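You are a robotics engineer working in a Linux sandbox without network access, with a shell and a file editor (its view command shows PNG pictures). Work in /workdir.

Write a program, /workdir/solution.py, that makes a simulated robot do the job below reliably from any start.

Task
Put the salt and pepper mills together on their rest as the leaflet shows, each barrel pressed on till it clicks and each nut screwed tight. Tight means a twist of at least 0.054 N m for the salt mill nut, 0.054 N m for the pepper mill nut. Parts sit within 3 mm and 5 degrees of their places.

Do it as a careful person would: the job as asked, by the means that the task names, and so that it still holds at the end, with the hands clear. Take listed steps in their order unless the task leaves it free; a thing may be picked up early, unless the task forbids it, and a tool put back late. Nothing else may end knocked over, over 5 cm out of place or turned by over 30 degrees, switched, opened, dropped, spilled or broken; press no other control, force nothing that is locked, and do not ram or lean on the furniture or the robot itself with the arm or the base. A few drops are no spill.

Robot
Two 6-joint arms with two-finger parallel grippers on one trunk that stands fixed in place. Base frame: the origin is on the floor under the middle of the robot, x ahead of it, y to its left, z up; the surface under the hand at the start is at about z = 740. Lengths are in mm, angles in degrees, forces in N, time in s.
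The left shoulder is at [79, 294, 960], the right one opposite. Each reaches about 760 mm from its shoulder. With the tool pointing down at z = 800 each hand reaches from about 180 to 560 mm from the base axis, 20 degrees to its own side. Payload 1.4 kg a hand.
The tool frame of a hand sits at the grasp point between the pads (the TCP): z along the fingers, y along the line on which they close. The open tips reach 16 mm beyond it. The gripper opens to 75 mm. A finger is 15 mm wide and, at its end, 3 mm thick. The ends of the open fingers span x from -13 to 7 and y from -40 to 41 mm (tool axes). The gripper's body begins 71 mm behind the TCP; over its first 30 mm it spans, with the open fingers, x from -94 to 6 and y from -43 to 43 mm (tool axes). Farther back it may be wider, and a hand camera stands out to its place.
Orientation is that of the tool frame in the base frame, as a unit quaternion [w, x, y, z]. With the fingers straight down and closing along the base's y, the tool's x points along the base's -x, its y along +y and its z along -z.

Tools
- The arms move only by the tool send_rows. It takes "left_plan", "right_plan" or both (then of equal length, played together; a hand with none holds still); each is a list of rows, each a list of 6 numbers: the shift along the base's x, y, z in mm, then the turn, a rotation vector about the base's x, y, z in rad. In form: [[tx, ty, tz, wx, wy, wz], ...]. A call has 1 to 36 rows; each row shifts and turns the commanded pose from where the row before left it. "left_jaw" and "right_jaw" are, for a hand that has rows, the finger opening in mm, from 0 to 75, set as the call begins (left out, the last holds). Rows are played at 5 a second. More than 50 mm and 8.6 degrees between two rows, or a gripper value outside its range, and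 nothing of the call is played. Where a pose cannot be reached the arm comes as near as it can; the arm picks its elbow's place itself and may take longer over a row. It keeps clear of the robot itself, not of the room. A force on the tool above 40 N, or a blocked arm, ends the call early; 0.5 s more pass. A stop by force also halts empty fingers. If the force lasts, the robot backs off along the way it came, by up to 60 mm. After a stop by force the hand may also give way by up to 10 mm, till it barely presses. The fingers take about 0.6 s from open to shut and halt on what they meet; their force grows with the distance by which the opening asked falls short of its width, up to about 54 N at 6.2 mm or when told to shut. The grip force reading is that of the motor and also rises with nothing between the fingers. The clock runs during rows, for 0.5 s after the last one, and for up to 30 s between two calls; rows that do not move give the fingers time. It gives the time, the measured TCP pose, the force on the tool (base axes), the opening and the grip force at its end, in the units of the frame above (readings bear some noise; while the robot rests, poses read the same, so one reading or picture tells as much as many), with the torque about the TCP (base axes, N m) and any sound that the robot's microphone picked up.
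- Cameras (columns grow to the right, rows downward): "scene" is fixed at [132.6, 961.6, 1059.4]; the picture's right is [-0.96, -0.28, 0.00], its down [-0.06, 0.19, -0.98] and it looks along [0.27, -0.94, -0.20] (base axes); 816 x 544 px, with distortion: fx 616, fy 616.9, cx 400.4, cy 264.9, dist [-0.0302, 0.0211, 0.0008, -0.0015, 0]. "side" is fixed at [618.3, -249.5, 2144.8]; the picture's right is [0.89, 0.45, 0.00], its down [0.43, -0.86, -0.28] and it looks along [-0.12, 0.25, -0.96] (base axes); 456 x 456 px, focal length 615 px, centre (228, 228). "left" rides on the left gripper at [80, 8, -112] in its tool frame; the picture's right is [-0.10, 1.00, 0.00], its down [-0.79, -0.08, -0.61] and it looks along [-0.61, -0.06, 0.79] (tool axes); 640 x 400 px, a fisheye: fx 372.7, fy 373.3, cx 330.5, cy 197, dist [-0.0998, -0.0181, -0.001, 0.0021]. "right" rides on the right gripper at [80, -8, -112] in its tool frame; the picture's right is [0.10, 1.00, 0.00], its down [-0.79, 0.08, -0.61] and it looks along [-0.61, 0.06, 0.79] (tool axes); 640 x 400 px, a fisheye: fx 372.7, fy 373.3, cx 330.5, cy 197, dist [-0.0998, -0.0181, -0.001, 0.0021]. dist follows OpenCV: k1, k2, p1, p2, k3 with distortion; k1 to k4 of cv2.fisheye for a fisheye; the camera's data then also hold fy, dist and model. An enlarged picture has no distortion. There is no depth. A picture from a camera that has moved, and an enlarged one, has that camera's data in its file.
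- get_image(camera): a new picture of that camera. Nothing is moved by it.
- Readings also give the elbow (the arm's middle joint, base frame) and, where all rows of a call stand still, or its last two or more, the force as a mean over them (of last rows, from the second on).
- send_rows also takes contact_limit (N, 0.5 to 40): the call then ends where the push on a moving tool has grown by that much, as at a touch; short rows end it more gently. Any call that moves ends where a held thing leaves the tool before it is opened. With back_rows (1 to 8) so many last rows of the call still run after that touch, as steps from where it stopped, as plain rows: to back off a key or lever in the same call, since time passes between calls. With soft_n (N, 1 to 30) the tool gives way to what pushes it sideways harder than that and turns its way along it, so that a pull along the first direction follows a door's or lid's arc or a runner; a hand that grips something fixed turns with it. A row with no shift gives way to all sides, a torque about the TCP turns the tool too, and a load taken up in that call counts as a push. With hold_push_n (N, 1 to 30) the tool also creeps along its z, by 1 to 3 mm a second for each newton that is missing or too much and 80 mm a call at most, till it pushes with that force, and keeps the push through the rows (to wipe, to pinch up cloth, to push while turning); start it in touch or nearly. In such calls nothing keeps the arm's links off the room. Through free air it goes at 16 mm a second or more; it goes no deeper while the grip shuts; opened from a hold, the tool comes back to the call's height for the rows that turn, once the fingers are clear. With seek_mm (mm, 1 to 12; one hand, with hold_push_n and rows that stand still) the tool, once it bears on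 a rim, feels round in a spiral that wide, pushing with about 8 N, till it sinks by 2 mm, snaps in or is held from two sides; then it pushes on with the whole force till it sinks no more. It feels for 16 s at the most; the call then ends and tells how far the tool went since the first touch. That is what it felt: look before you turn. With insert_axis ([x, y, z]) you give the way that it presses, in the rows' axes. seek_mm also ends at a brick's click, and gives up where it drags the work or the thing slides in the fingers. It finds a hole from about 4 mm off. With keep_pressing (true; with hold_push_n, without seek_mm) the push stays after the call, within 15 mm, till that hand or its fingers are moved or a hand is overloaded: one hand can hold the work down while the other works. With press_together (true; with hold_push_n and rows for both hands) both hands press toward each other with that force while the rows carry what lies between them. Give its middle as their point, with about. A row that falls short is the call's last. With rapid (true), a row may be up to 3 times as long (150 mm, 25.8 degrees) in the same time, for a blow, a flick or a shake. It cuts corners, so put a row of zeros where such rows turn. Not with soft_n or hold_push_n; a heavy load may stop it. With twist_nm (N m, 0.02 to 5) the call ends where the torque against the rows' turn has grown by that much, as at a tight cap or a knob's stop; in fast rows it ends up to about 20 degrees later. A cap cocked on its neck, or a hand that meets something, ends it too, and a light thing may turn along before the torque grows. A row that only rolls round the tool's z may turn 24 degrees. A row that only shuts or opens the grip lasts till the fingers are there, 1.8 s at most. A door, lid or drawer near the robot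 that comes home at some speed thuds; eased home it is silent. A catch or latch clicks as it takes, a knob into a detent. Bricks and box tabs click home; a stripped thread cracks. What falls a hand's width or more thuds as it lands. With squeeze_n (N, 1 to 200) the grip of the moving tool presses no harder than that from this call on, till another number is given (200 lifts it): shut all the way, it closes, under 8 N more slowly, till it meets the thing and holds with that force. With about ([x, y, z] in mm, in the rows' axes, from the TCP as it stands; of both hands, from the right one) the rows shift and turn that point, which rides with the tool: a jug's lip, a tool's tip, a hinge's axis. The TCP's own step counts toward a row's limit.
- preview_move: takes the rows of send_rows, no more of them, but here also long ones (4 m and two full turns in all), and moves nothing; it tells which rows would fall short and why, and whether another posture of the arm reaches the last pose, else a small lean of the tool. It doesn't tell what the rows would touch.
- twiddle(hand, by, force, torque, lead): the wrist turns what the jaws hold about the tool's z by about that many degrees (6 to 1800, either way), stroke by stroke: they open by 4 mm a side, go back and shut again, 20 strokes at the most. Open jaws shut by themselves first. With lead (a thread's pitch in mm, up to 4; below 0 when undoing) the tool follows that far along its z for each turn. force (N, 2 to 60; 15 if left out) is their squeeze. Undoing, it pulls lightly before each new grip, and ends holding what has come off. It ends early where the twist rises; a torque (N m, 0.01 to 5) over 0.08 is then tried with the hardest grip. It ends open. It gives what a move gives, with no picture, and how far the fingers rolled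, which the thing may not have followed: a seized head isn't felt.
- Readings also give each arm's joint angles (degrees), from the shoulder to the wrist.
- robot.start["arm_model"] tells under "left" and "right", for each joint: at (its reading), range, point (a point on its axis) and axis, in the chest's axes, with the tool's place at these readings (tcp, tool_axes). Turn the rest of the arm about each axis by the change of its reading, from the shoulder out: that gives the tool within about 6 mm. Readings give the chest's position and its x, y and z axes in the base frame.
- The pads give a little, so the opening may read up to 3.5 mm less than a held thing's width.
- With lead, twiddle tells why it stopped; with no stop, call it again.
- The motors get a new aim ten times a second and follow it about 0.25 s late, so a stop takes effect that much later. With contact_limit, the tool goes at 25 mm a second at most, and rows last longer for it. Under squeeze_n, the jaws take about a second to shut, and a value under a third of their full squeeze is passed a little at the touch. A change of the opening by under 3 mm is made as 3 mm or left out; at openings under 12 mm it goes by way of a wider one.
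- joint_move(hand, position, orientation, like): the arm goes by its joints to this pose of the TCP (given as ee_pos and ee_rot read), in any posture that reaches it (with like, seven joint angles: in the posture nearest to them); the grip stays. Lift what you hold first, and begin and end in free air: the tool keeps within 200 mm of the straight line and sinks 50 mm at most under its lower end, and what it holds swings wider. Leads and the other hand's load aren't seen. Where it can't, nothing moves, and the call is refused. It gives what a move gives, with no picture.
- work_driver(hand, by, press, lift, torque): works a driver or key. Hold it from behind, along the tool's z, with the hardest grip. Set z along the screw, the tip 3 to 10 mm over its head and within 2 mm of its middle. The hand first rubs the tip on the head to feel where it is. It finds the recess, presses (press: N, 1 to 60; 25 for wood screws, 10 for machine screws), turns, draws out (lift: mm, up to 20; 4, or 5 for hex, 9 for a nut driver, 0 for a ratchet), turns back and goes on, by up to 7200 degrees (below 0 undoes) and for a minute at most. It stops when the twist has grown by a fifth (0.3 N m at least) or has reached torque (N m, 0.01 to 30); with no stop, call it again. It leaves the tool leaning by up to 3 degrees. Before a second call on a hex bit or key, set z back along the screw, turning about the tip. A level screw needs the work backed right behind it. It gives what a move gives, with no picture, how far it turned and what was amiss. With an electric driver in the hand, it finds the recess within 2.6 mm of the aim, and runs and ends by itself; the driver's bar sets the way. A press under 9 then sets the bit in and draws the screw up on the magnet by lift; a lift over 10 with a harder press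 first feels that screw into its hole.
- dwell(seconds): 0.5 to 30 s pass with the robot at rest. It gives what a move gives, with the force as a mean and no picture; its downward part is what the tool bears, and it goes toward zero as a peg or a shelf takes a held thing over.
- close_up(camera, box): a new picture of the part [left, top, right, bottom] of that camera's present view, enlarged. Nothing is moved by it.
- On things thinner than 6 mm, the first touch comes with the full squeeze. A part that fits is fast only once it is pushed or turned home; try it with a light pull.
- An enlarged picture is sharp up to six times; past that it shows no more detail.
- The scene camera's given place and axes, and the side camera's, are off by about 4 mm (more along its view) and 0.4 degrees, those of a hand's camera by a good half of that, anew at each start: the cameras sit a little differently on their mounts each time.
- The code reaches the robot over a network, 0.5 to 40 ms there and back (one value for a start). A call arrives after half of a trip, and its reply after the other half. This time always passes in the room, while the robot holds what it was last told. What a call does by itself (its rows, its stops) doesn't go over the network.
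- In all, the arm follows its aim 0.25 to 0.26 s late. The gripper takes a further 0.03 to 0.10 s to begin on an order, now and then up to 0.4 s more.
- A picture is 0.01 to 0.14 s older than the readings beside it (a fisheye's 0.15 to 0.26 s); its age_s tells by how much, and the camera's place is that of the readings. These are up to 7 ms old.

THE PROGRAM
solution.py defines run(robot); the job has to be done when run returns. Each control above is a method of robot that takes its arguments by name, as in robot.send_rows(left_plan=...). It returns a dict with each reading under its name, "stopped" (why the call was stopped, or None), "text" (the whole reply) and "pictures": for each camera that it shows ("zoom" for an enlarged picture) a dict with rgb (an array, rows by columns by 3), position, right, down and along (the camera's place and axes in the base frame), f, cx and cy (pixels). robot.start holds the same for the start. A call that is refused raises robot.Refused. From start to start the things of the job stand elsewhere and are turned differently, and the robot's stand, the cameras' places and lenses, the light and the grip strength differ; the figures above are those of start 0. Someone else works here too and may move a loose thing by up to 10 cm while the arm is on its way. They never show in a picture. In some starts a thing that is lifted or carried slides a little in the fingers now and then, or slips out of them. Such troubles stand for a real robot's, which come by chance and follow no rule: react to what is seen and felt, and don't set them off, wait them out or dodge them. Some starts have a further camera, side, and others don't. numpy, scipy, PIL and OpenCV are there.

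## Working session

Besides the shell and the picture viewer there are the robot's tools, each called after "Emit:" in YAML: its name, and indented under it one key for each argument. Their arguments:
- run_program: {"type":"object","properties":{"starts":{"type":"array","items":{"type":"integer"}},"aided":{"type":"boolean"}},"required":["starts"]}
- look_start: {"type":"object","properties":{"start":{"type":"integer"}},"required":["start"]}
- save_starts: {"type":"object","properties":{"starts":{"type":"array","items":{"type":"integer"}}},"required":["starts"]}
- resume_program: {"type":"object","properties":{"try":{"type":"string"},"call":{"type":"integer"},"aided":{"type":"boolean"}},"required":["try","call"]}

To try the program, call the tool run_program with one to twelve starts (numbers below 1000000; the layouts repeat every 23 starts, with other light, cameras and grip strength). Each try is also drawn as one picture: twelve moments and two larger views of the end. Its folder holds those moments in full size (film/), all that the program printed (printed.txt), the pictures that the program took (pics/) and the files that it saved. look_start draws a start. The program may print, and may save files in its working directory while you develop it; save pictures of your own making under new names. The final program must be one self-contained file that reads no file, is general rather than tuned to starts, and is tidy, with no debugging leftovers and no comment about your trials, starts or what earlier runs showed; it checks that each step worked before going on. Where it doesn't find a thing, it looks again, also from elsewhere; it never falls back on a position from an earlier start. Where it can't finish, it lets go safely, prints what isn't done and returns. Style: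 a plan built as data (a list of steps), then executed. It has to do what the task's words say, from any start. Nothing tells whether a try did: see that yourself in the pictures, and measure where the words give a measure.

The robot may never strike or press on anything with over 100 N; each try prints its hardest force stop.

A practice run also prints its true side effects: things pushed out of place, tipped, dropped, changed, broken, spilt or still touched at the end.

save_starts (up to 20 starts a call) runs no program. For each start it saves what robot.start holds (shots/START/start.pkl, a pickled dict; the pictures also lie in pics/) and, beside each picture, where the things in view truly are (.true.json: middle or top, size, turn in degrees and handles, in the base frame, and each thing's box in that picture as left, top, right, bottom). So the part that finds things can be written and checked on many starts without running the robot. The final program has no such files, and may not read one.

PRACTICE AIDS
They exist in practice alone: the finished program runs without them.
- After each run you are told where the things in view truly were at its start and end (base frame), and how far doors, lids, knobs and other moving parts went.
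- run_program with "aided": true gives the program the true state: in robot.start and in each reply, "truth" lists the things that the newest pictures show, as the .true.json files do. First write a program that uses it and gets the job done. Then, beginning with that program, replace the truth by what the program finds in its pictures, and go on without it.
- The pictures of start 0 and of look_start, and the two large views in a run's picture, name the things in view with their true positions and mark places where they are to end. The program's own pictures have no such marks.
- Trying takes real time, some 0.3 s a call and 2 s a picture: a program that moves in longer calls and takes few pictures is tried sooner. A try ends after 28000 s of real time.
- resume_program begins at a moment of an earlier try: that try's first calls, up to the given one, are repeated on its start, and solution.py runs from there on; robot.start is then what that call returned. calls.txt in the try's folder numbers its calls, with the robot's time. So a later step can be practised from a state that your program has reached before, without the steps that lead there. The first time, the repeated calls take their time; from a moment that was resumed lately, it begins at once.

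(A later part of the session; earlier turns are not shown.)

```bash
cd /workdir; ls; wc -l m/*
```

```text
build.py
cal2.py
calib.pkl
calib.py
calib2.pkl
det.pkl
dev.py
ed.py
errm.py
errm2.py
keys.pkl
lay.py
lg.sh
lr.sh
m
m_018
m_020
m_021
mk.sh
mock.py
mont.py
obs.pkl
old
p1.py
p2.py
par.pkl
path285.pkl
pics
replay.py
runs
shapes0.py
shots
solution.py
src
start0
survey.pkl
t_a.py
t_arm.py
t_blk.py
t_burr.py
t_cal.py
t_crop.py
t_dbg.py
t_det.py
t_det2.py
t_det3.py
t_fin.py
t_fin2.py
t_fr.py
t_j.py
t_key2.py
t_key3.py
t_key3b.py
t_keys.py
t_nut.py
t_obs.py
t_ov.py
t_r.py
t_x4.py
tapio.py
tr.sh
x1.py
x2.py
x3.py
x4.py
   205 m/a_geometry.py
   283 m/b_shapes.py
   234 m/c_vision.py
   178 m/d_belief.py
   139 m/e_arm.py
   272 m/f_scene.py
   336 m/g_planner.py
   620 m/h_job.py
  2267 total
```

```bash
cd /workdir; cat m/h_job.py
```

```text
from g_planner import *


# ---------------------------------------------------------------- the work

SURVEY = [(x, y, pitch) for y, order in ((120, 1), (370, -1))
          for x, pitch in ((280, -10), (390, 2), (470, 15), (500, 28))[::order]]
LOOK_ABOVE = 22
LAG, TOUCH = 3.5, 3.0
ATTEMPTS = 10


class Mill:
    def __init__(self, name, x):
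        self.name, self.recess = name, shift(x, 9.5, 13)
        self.parts, self.latched, self.tight = {}, False, False


class Job:
    def __init__(self, robot):
        belief = Belief()
        self.arms = [Arm(robot, belief, side) for side in ('right', 'left')]
        self.scene = Scene(belief, self.arms)
        self.planner = Planner(self.scene, self.arms)
        self.mills = {'salt': Mill('salt', -50), 'pepper': Mill('pepper', 50)}
        self.calibrated = self.stocked = False

    @property
    def rest(self):
        return self.scene.of_kind('rest')[0]

    # -- getting about

    def travel(self, arm, T, jaw=None):
        for other in self.arms:
            if other is not arm and not other.stationed and not other.held:
                self.park(other)
        self.go(arm, T, jaw)

    def go(self, arm, T, jaw=None):
        """Goes to the pose, and only there sets the fingers."""
        new_jaw = jaw is not None and abs(min(jaw, 75) - arm.jaw) > 1
        arm.move(self.planner.route(arm, T, arm.opening), still=0 if new_jaw else 2)
        if new_jaw:
            arm.hold(3, jaw=jaw)
        arm.rebase(0.5)

    def park(self, arm):
        self.go(arm, parking(arm.side))
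        arm.stationed = True

    def park_both(self):
        for arm in sorted(self.arms, key=lambda arm: -arm.hand.pose[2, 3]):
            if not arm.stationed:
                self.park(arm)

    # -- finding the things

    def sees(self, arm, thing):
        """Looks at a thing, and farther round if it is not just where it is believed to be."""
        if self.scene.look(arm, thing) != [False]:
            return True
        around = np.concatenate([thing.corners + 25 * step for step in np.r_[np.eye(3), -np.eye(3)]])
        return self.scene.look(arm, thing, frame=around, doubt=3) == [True]

    def see(self, arm, thing):
        """Looks at a thing that has to be there. If it is gone, it or what it stands in is lost."""
        if self.sees(arm, thing):
            return
        if thing is not arm.held:
            carried_off = isinstance(thing.parent, Thing) and thing.parent.kind == 'holder' and not self.sees(arm, thing.parent)
            self.lose(thing.parent if carried_off else thing)
        raise Trouble(f'the {thing.kind} is not where it should be')

    def lose(self, thing):
        self.unseat(thing)
        self.scene.lose(thing)

    def survey_poses(self):
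        views = []
        for arm, (x, y, pitch) in itertools.product(self.arms, SURVEY):
            poses = shift(np.arange(x, 250, -15), -y * SIDES[arm.side], 970) @ tool_turn(0, pitch * DEG)
            views.append((arm, poses[arm.reaches(poses).argmax()]))
        return views

    def view_of(self, point, distance, aside=0.0):
        """The arm and its pose that see the point best, from this far aside of straight on."""
        options = []
        for arm in self.arms:
            bearing = np.arctan2(*(point - shoulder(arm.side))[1::-1])
            cost, T = self.planner.vantage(arm, point, distance, bearing + aside, 15 * DEG)
            options.append((cost + arm.stationed, arm, T))
        return min(options, key=lambda option: option[0])[1:]

    def views_round(self, place):
        """Views of the table that begin with the place and then spread from it."""
        place = np.r_[place[:2], TABLE]
        spots = grid([300, 480, 660], np.arange(-440, 441, 220), [TABLE])
        yield self.view_of(place, 340)
        yield self.view_of(place, 340, 50 * DEG * np.sign(place[1]))
        for aside in (0, -45 * DEG):
            for spot in sorted(spots, key=lambda spot: np.linalg.norm(spot - place)):
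                yield self.view_of(spot, 360, aside * np.sign(spot[1] + 1))

    def seek(self, thing):
        """Finds a lost thing again: in the mill over which it was lost, or else on the table."""
        last = thing.centre
        for mill in self.mills.values():
            if thing.kind in PARTS and thing.kind not in mill.parts and self.on_mill(mill, last):
                self.scene.add(thing.kind, None, thing.pose, thing.doubt, thing.doubt)
                self.seat(mill, thing)
                arm, T = self.view_of(thing.centre, 200)
                self.travel(arm, T, 75)
                if self.sees(arm, thing) and max(thing.supports, default=0) > 0.5:
                    return
                self.lose(thing)
        restings = [(thing.kind, resting) for resting in thing.shape.restings]
        for count, (arm, T) in enumerate(self.views_round(last)):
            self.travel(arm, T, 75)
            self.scene.scan(arm, restings, 0.55 if count < 17 else 0.42)
            if thing not in self.scene.lost:
                return
        raise Hopeless(f'the {thing.kind} cannot be found again')

    def has_rest(self):
        return bool(self.scene.of_kind('rest'))

    def find_rest(self):
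        for arm in self.arms:
            self.go(arm, shift(300, -300 * SIDES[arm.side], 980) @ tool_turn(0, 0), 75)
            self.scene.see_fingers(arm)
        near_first = sorted(self.survey_poses(), key=lambda view: (abs(view[1][1, 3]), abs(view[1][0, 3] - 380) // 60))
        for arm, T in itertools.chain(near_first, self.views_round(np.array([450, 0]))):
            self.travel(arm, T)
            self.scene.scan(arm, [('rest', np.eye(4))], 0.6)
            if self.has_rest():
                return
        raise Hopeless('the rest is not found')

    def calibrate(self):
        """Each hand looks at the rest from three sides, which shows how its arm truly stands."""
        for arm in sorted(self.arms, key=lambda arm: arm.stationed):
            bearing = np.arctan2(*(self.rest.centre - shoulder(arm.side))[1::-1])
            for yaw, pitch in ((-35, 20), (0, 0), (35, 20)):
                self.travel(arm, self.planner.vantage(arm, self.rest.centre, 330, bearing + yaw * DEG, pitch * DEG)[1])
                self.see(arm, self.rest)
            self.scene.see_fingers(arm)
        self.calibrated = True

    def missing(self):
        """The kinds of which too few are known beyond doubt."""
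        return [kind for kind, count in COUNTS.items()
                if sum(max(thing.supports, default=0) > (kind != 'shaft') * 0.55 for thing in self.scene.of_kind(kind)) < count]

    def find_parts(self):
        for arm, T in sorted(self.survey_poses(), key=lambda view: view[0].stationed):
            self.travel(arm, T)
            self.scene.scan(arm, USUAL_RESTINGS)
        for arm, T in itertools.islice(self.views_round(np.array([450, 0])), 2, None):
            if not self.missing():
                break
            self.travel(arm, T)
            self.scene.scan(arm, [(kind, resting) for kind in self.missing() for resting in SHAPES[kind].restings])
        note('things', self)
        for kind, count in COUNTS.items():
            found = sorted(self.scene.of_kind(kind), key=lambda thing: -np.mean(thing.supports or [0]))
            if len(found) < count:
                raise Hopeless(f'a {kind} is not found')
            self.scene.decoys += found[count:]
        self.scene.things = [thing for thing in self.scene.things if thing not in self.scene.decoys]
        self.planner.take_stock()
        self.stocked = True

    def choose_part(self, mill, kind):
        """The part of this kind that belongs to the mill: the paler one is the salt mill's."""
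        pair = sorted(self.scene.of_kind(kind), key=lambda thing: np.mean(thing.tones))
        free = [thing for thing in pair if all(thing is not other.parts.get(kind) for other in self.mills.values())]
        return mill.parts.get(kind) or free[-1 if mill.name == 'salt' else 0]

    # -- taking and setting down

    def come_down_on(self, arm, part, grasp):
        """Puts the open fingers round the part; False if that has to be planned anew."""
        planned = part.keyed_pose @ grasp
        self.travel(arm, shift(z=HOVER) @ planned, PARTS[part.kind].width + (22 if part.kind == 'barrel' else 16))
        self.see(arm, part)
        turn = part.key if part.kind == 'ring' else heading(inverse(part.pose) @ planned @ inverse(grasp))
        grasp = spin(2, turn) @ grasp
        change = step_between(planned, part.pose @ grasp)
        if np.linalg.norm(change[:3]) > 6 or np.linalg.norm(change[3:]) > 8 * DEG:
            return False
        arm.glide(shift(z=14) @ part.pose @ grasp)
        arm.rebase()
        self.see(arm, part)
        arm.glide(shift(z=3) @ part.pose @ grasp, 6)
        arm.rebase()
        arm.play([arm.joints(part.pose @ grasp)])
        arm.settle(part.pose @ grasp)
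        return True

    def grip(self, arm, part):
        arm.hold(6, jaw=0, squeeze_n=32)
        note('grip', arm, part)
        if not arm.has(part):
            self.lose(part)
            raise Trouble(f'the {part.kind} is not between the fingers')
        self.unseat(part)
        part.hang_on(arm.hand)
        at_pads = inverse(part.local) @ shift(*GRIP_POINT)
        part.loosen(turned(at_pads, spread(0.5, 3, 0.3, 2, 0.7, 0.7)))
        for along in (-8, 8):
            part.confine(arm.hand, (at_pads[2, 3] + along) * UP, 1, 0, 0.15)
        part.doubt = turned(at_pads, spread(2.5, 0.3, 2.5, 1, 5, 1)) + spread(0, 0, 10 * (part.kind == 'shaft'), 0, 0, 0)
        if part.kind == 'shaft' and arm.opening < 6.8:
            part.feel_key(arm.hand.pose[:3, 1])
        arm.held = part

    def lift(self, arm):
        """Raises the held part straight up, till it is clear of what it stood in or on."""
        part = arm.held
        own, others = skins([part]), skins(thing for thing in self.scene.things if thing is not part)
        under = others[cdist(others[:, :2], np.r_[own, [part.centre]][:, :2]).min(1) < 10]
        clear = max(under[:, 2].max(initial=0) + 14, TABLE + 28)
        if own[:, 2].min() < clear:
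            T = shift(z=clear - own[:, 2].min()) @ arm.hand.pose
            if arm.reaches(T):
                arm.glide(T, 8)
            else:
                arm.move(self.planner.way_up(arm, arm.hand.pose, T[2, 3], 0), 8)

    def let_go(self, arm):
        arm.relax()
        arm.hold(4, jaw=arm.opening + 15)
        arm.held = None

    def lower(self, arm, pose_at, entry, bottom):
        """Lowers the held part, steering it until it is at the entry; True if it meets something above the bottom.

        pose_at(height) is the part's way. It is counted in heights above the place where the part belongs.
        Where the part stays behind, the hand pushes rather than asks for more, since a soft arm would stray sideways.
        """
        part, pauses, push = arm.held, 0, 0.0
        height = asked = self.height(part, pose_at)
        while height > bottom:
            off = np.linalg.norm((part.pose[:3, 3] - pose_at(height)[:3, 3])[:2])
            far = entry - height > 16 and asked - max(bottom, 0) > 20 and not push
            if push:
                asked = height - LAG
            elif entry + 0.5 < height < entry + 4 and off > 1.1 and pauses < 4:
                pauses += 1
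            else:
                asked = max(bottom, 0) + 10 if far else min(asked, height + 1) - (2.5 if height < entry + 9 else 5)
            if far:
                arm.glide(pose_at(asked) @ inverse(part.local), contact_limit=9)
            else:
                arm.play([arm.joints(pose_at(asked) @ inverse(part.local), push, part.local[:3, 3])])
            before, height = height, self.height(part, pose_at)
            note('lower', arm, asked, pose_at(asked) @ inverse(part.local), push)
            if push >= TOUCH and before - height < 1:
                return True
            if height - asked > LAG - bool(push) and before - height < 1:
                push += 1
            else:
                if (height > entry + 0.5 or far) and not push:
                    arm.rebase(0.6, arm.joints(pose_at(height) @ inverse(part.local)))
                push = 0.0
        return False

    @staticmethod
    def height(part, pose_at):
        return part.pose[2, 3] - pose_at(0)[2, 3]

    def wiggle(self, arm, pose_at, twist):
        """Rubs the held part round on what it has met, turning it to and fro; True if it sinks."""
        part = arm.held
        start = self.height(part, pose_at)
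        for size in (0.4, 0.7, 1):
            turns = np.linspace(0, 4 * np.pi, 17)[1:]
            path = [shift(*(5.5 * size * np.array([np.cos(a), np.sin(a)]))) @ pose_at(start - 2) @ spin(2, size * twist * np.sin(a / 2))
                    for a in turns]
            arm.play([arm.joints(T @ inverse(part.local), 1.5, part.local[:3, 3]) for T in [*path, pose_at(start - 2)]])
            note('wiggle', arm, start, self.height(part, pose_at))
            if self.height(part, pose_at) < start - 2:
                return True
        return False

    def set_down(self, arm, T):
        part = arm.held
        self.travel(arm, shift(z=HOVER) @ T @ inverse(part.local))
        self.sees(arm, part)
        arm.glide(shift(z=12) @ T @ inverse(part.local))
        arm.rebase()
        self.lower(arm, lambda height: shift(z=height) @ T, 5, -1)
        self.let_go(arm)
        T = self.scene.laid(part.kind, part.pose)
        part.reset(None, T, lying(T, 2, 2))
        part.doubt = lying(T, 8, 6)
        arm.glide(shift(z=HOVER) @ arm.hand.pose)
        self.see(arm, part)

    def put_aside(self, arm):
        """Sets the held part down at the free place that is easiest to reach."""
        stops = [stop._replace(onward=np.zeros(len(TURNS))) for stop in self.planner.free_places(arm.held)]
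        self.set_down(arm, min((self.planner.best_turn(arm, stop) for stop in stops), key=lambda option: option[0])[2])

    def empty_hands(self, but=None):
        for arm in self.arms:
            if arm.held not in (None, but):
                self.put_aside(arm)

    # -- building the mills

    def seat_pose(self, mill, kind):
        """Where the part belongs, turned as its key asks."""
        guide = {'ring': 'foot', 'head': 'shaft'}.get(kind)
        T = self.rest.pose @ mill.recess @ shift(z=PARTS[kind].seat)
        return shift(*T[:3, 3]) @ spin(2, heading(mill.parts[guide].keyed_pose) if guide else 0.0)

    def on_mill(self, mill, point):
        return np.linalg.norm((point - self.seat_pose(mill, 'foot')[:3, 3])[:2]) < 40

    def standing(self, mill):
        return [self.rest, *mill.parts.values()]

    @staticmethod
    def approach(kind):
        """The height above its seat at which the part is brought over the mill."""
        handling = PARTS[kind]
        return LOOK_ABOVE + (handling.entries[0][0] if kind in ('foot', 'shaft') else SHAFT_TIP - handling.seat)

    def goal(self, mill, kind):
        handling, T = PARTS[kind], self.seat_pose(mill, kind)
        onward = np.zeros(len(TURNS))
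        motions = shift(z=np.array([0.5, 1]) * (self.approach(kind) + 10 - handling.slides))
        if kind in ('ring', 'head'):
            onward[np.abs(wrap(BEARINGS[0], SHAPES[kind].key_period)) > 0.01] = np.inf
        if kind == 'foot':
            out = min((T[:3, 3] - shoulder(side) for side in SIDES), key=np.linalg.norm)
            onward = (wrap(BEARINGS[0] - np.arctan2(out[1], out[0]), np.pi) / (40 * DEG)) ** 2
        if kind == 'nut':
            motions = [motions[-1], *swung(T[:3, 3], -FIRST_STROKE * np.array([1 / 3, 2 / 3, 1]))]
        return Place(shift(z=handling.slides) @ T, motions, self.standing(mill), onward)

    def on_axis(self, mill, part, guide, turn, height):
        """The upright pose of the part at a height above its seat, on the axis of the guide."""
        seat = self.seat_pose(mill, part.kind)
        axis = self.rest.pose @ mill.recess if guide == 'rest' else mill.parts[guide].pose
        place = axis[:3, 3] + axis[:3, 2] * (seat[2, 3] + height - axis[2, 3]) / axis[2, 2]
        if part.kind in ('ring', 'head'):
            turn += wrap(heading(seat) - part.key - turn, part.shape.key_period)
        return shift(*place) @ spin(2, turn)

    def watchers(self, arm, point):
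        """Brings the idle hand to where it sees the point from the side of the working one, if it can."""
        idle = next(other for other in self.arms if other is not arm)
        bearing = np.arctan2(*(point - shoulder(idle.side))[1::-1])
        cost, T = self.planner.vantage(idle, point, 300, bearing, 40 * DEG, across=point - arm.camera.pose[:3, 3])
        note('watch', idle, cost, T, point, arm)
        if cost > 40:
            return []
        try:
            self.go(idle, T, 75)
        except NoPath:
            return []
        return [idle]

    def line_up(self, arm, watchers, mill, guide, turn, height):
        """Brings the held part over the guide, by pictures that show both."""
        part, below = arm.held, self.rest if guide == 'rest' else mill.parts[guide]
        for _ in range(3):
            around = carry(part.pose, box_corners((-28, -28, -42), (28, 28, min(55, part.shape.height))))
            answers = [self.scene.look(eye, part, below, frame=around) for eye in [arm, *watchers]]
            for thing, seen in zip((part, below), zip(*answers)):
                if False in seen and True not in seen:
                    self.see(arm, thing)
            T = self.on_axis(mill, part, guide, turn, height) @ inverse(part.local)
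            note('line_up', arm, T, part)
            miss = step_between(T @ part.local, part.pose)
            if np.linalg.norm(miss[:2]) < 2.5 and np.linalg.norm(miss[3:]) < 3 * DEG:
                return
            arm.glide(T, 4)
            arm.rebase(0.6)

    def insert(self, arm, mill, turn):
        part = arm.held
        entries, slides = PARTS[part.kind].entries, PARTS[part.kind].slides
        top = self.approach(part.kind)
        self.travel(arm, self.on_axis(mill, part, entries[0][1], turn, top + 6) @ inverse(part.local))
        if part.kind == 'foot':
            self.see(arm, self.rest)
        if part.kind in ('ring', 'barrel'):
            self.line_up(arm, [], mill, 'shaft', turn, top)
            arm.glide(self.on_axis(mill, part, 'foot', turn, entries[0][0] + 16) @ inverse(part.local), contact_limit=9)
            arm.rebase(0.6)
        watchers = self.watchers(arm, part.pose[:3, 3] - 10 * UP)
        arm.clicked = False
        for (entry, guide), (next_entry, next_guide) in itertools.pairwise([*entries, (None, None)]):
            height = max(self.height(part, lambda _: self.seat_pose(mill, part.kind)), entry + 9)
            self.line_up(arm, watchers, mill, guide, turn, min(top, height))

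            def pose_at(height):
                return self.on_axis(mill, part, guide, turn, height)

            bottom = next_entry + 11 if next_guide else slides - 2.5 if part.kind == 'sleeve' else -1
            while self.lower(arm, pose_at, entry, bottom) and self.height(part, pose_at) > slides:
                on_loose_shaft = guide == 'shaft' and 'collar' not in mill.parts and self.height(part, pose_at) > entry - 5
                if on_loose_shaft or not self.wiggle(arm, pose_at, {'ring': 8 * DEG, 'head': 20 * DEG}.get(part.kind, 0)):
                    raise Trouble(f'the {part.kind} is held up {self.height(part, pose_at):.0f} mm above its seat')
        note('met', arm, self.height(part, pose_at))
        if part.kind == 'nut':
            self.swing(arm, part.pose[:3, 3], arm.hand.pose, FIRST_STROKE, 3)
        mill.latched |= part.kind == 'barrel' and arm.clicked
        height = self.height(part, pose_at) if part.kind in ('barrel', 'nut') else 0.0
        self.let_go(arm)
        self.seat(mill, part, max(height, 0))
        arm.glide(shift(z=22) @ arm.hand.pose)
        if True not in [self.scene.look(eye, part)[0] for eye in [*watchers, arm]]:
            self.see(arm, part)
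        note('seated', self, mill, part)

    def seat(self, mill, part, height=0.0):
        """From now on the part is taken to be in the mill, at this height above its seat."""
        base = mill.parts.get('foot', self.rest)
        local = mill.recess if base is self.rest else shift(z=PARTS[part.kind].seat + height)
        local = local @ spin(2, heading(inverse(base.pose @ local) @ part.pose))
        play = 0.6 if base is self.rest else 0.3
        lean = 0.8 if part.kind == 'shaft' else 4 if part.kind == 'barrel' and not mill.latched else 2
        part.reset(base, local, spread(play, play, 0.5 + bool(height), 0.4, 0.4, 0))
        part.doubt = spread(play + 0.3, play + 0.3, 2 if part.kind == 'shaft' else 4, lean, lean, 0)
        mill.parts[part.kind] = part

    def unseat(self, part):
        for mill in self.mills.values():
            if mill.parts.get(part.kind) is part:
                del mill.parts[part.kind]

    def above_seat(self, mill, kind):
        """How far the part was last seen above its seat; infinite if it is not on the mill's axis."""
        if kind not in mill.parts:
            return np.inf
        T = inverse(self.seat_pose(mill, kind)) @ mill.parts[kind].pose
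        return T[2, 3] if np.hypot(*T[:2, 3]) < 4.5 and tilt(T) < (12 if kind == 'barrel' else 4.5) * DEG else np.inf

    def is_fitted(self, mill, kind):
        """Whether the part was seen in its place, or the next one has gone on over it."""
        mill, kinds = self.mills[mill], list(PARTS)
        covered = kind in mill.parts and any(later in mill.parts for later in kinds[kinds.index(kind) + 1:])
        return covered or self.above_seat(mill, kind) < (PARTS[kind].slides if kind in ('barrel', 'nut') else 2.4)

    def fit_part(self, mill, kind):
        """Does one leg of a part's way: to the mill, or to a stop where it is taken anew."""
        mill = self.mills[mill]
        part, goal = self.choose_part(mill, kind), self.goal(mill, kind)
        self.empty_hands(but=part)
        arm = next((arm for arm in self.arms if arm.held), None)
        if arm is None:
            origin = Place(part.keyed_pose, [shift(z=HOVER)], [part.parent] if part.parent else [], None)
            if kind in mill.parts:
                origin = goal._replace(pose=part.keyed_pose)
            arm, grasp = self.planner.plan(part, origin, goal)
            if not self.come_down_on(arm, part, grasp):
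                return
            self.grip(arm, part)
        self.lift(arm)
        if not self.sees(arm, part):
            return self.put_aside(arm)
        place, T = self.planner.choose_place(arm, goal)
        if place is goal:
            self.insert(arm, mill, heading(T))
        else:
            self.set_down(arm, T)

    def press_barrel(self, mill):
        """Grips the barrel by its top, sets it upright and pushes it down, harder and harder, till it clicks."""
        mill = self.mills[mill]
        barrel = mill.parts['barrel']
        self.empty_hands()

        def upright():
            return self.on_axis(mill, barrel, 'foot', heading(barrel.pose), self.above_seat(mill, 'barrel'))

        arm, grasp = self.planner.presser(barrel, upright(), self.standing(mill))
        if not self.come_down_on(arm, barrel, grasp) or not self.is_fitted(mill.name, 'barrel'):
            return
        arm.hold(6, jaw=0, squeeze_n=200)
        if not 44 < arm.opening < 54:
            raise Trouble('the top of the barrel is not between the fingers')
        T = upright() @ inverse(barrel.pose) @ arm.hand.pose
        arm.glide(T, 3)
        arm.clicked = False
        try:
            for push in range(2, 33, 2):
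                arm.play([arm.joints(T, push, np.zeros(3))])
                note('press', push, arm.miss(T), tw(step_between(T, arm.hand.pose))[3:], arm.wrench, 'lag', np.linalg.norm((arm.sent - arm.hand.pose)[:3, 3]).round())
                if arm.clicked or np.linalg.norm(arm.miss(T)) > 14:
                    break
        finally:
            mill.latched = arm.clicked
            self.seat(mill, barrel, 0 if mill.latched else np.clip(self.above_seat(mill, 'barrel'), 0, 8))
        self.let_go(arm)
        arm.glide(shift(z=HOVER) @ arm.hand.pose)
        self.see(arm, barrel)
        mill.latched = self.above_seat(mill, 'barrel') < (3.5 if arm.clicked else 2)
        note('seated', self, mill, barrel)

    def swing(self, arm, centre, T, angle, push=0.0, step=7.5 * DEG, **options):
        """Swings the hand from the pose T clockwise round the upright line through the centre, pushing down."""
        count = int(abs(angle) / step) + 1
        angles = np.linspace(0, -angle, count + 1)
        arm.play([arm.joints(P, push) for P in swung(centre, np.r_[angles, -angle]) @ T], **options)
        note('swing', angle / DEG, arm.miss(swung(centre, -angle) @ T), tw(step_between(swung(centre, -angle) @ T, arm.hand.pose))[3:], arm.wrench)

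    def reach_round(self, arm, head, T):
        """Puts the open fingers round the head from the side."""
        on_head = shift(*-head.pose[:3, 3]) @ T
        self.travel(arm, T @ shift(z=-BACK_OFF), 75)
        for back in (22, 0):
            self.see(arm, head)
            T = shift(*head.pose[:3, 3]) @ on_head @ shift(z=-back)
            arm.glide(T, 6)
            arm.rebase()
        arm.settle(T, tolerance=0.8)

    def tighten_nut(self, mill):
        mill = self.mills[mill]
        head, nut = mill.parts['head'], mill.parts['nut']
        self.park_both()
        holder, hold, arm, T, angle = self.planner.two_hands(head, nut, self.standing(mill))
        on_nut = shift(*-nut.pose[:3, 3]) @ T
        self.reach_round(holder, head, hold)
        holder.station, holder.stationed = holder.hand.pose, True
        self.travel(arm, shift(z=25) @ T, 40)
        self.see(arm, nut)
        arm.glide(shift(*nut.pose[:3, 3]) @ on_nut, 6)
        experiment(self, mill, holder, arm, on_nut, angle)
        arm.glide(shift(z=25) @ arm.hand.pose)
        self.park(arm)
        holder.hold(4, jaw=75)
        holder.glide(holder.hand.pose @ shift(z=-BACK_OFF))
        mill.tight = True

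    # -- troubles

    def recover(self, afresh):
        """Takes the load off the hands, sees what they still hold, and finds again what was lost.

        afresh asks that what is held be put aside, so that it is taken anew.
        """
        for arm in self.arms:
            if not arm.stationed or not arm.jaw:
                arm.relax()
                arm.hold(2)
                if arm.held and not arm.has(arm.held):
                    self.lose(arm.held)
                    arm.held = None
                if arm.held:
                    self.lift(arm)
                elif not arm.jaw:
                    self.let_go(arm)
        if afresh or self.scene.lost:
            self.empty_hands()
        while self.scene.lost:
            self.seek(self.scene.lost[0])

    def clear_hands(self):
        self.empty_hands()
        self.park_both()

    def undone(self, plan):
        return [step for step in plan if not step.check(self, *step.arguments)]

    def work(self, plan):
        """Works at the first step that is not done, till all are; if one cannot be done, gives the reason."""
        tries, troubles, troubled, reason = Counter(), Counter(), False, None
        while self.undone(plan):
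            step = self.undone(plan)[0]
            note('step', self, step, tries[step])
            if not tries[step]:
                reason, self.planner.shunned = 'it did not come out right', []
            tries[step] += 1
            if tries[step] > ATTEMPTS:
                return reason
            try:
                if troubled:
                    self.recover(afresh=troubles[step] % 3 == 2)
                    troubled = False
                    step = self.undone(plan)[0]
                step.action(self, *step.arguments)
            except Hopeless as end:
                return str(end)
            except Trouble as trouble:
                note('TROUBLE', trouble)
                self.planner.shun_latest()
                reason, troubled = str(trouble), True
                troubles[step] += 1


FIRST_STROKE = 90 * DEG
Step = namedtuple('Step', 'words action check arguments')
FINISHES = {'barrel': ('press home', Job.press_barrel, lambda job, mill: job.mills[mill].latched),
            'nut': ('tighten', Job.tighten_nut, lambda job, mill: job.mills[mill].tight)}
PLAN = [Step('find the rest', Job.find_rest, Job.has_rest, ()),
        Step('calibrate the arms', Job.calibrate, lambda job: job.calibrated, ()),
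        Step('find the parts', Job.find_parts, lambda job: job.stocked, ())]
for kind, mill in itertools.product(PARTS, ('salt', 'pepper')):
    PLAN.append(Step(f"fit the {mill} mill's {kind}", Job.fit_part, Job.is_fitted, (mill, kind)))
    if kind in FINISHES:
        verb, action, check = FINISHES[kind]
        PLAN.append(Step(f"{verb} the {mill} mill's {kind}", action, check, (mill,)))
PLAN.append(Step('take the hands away', Job.clear_hands, lambda job: all(arm.stationed and not arm.held for arm in job.arms), ()))


def run(robot):
    job = Job(robot)
    reason = job.work(PLAN)
    if reason:
        job.work(PLAN[-1:])
        print(f'Stopped because {reason}. Not done:', '; '.join(step.words for step in job.undone(PLAN)))
    else:
        print('Both mills are put together.')
```

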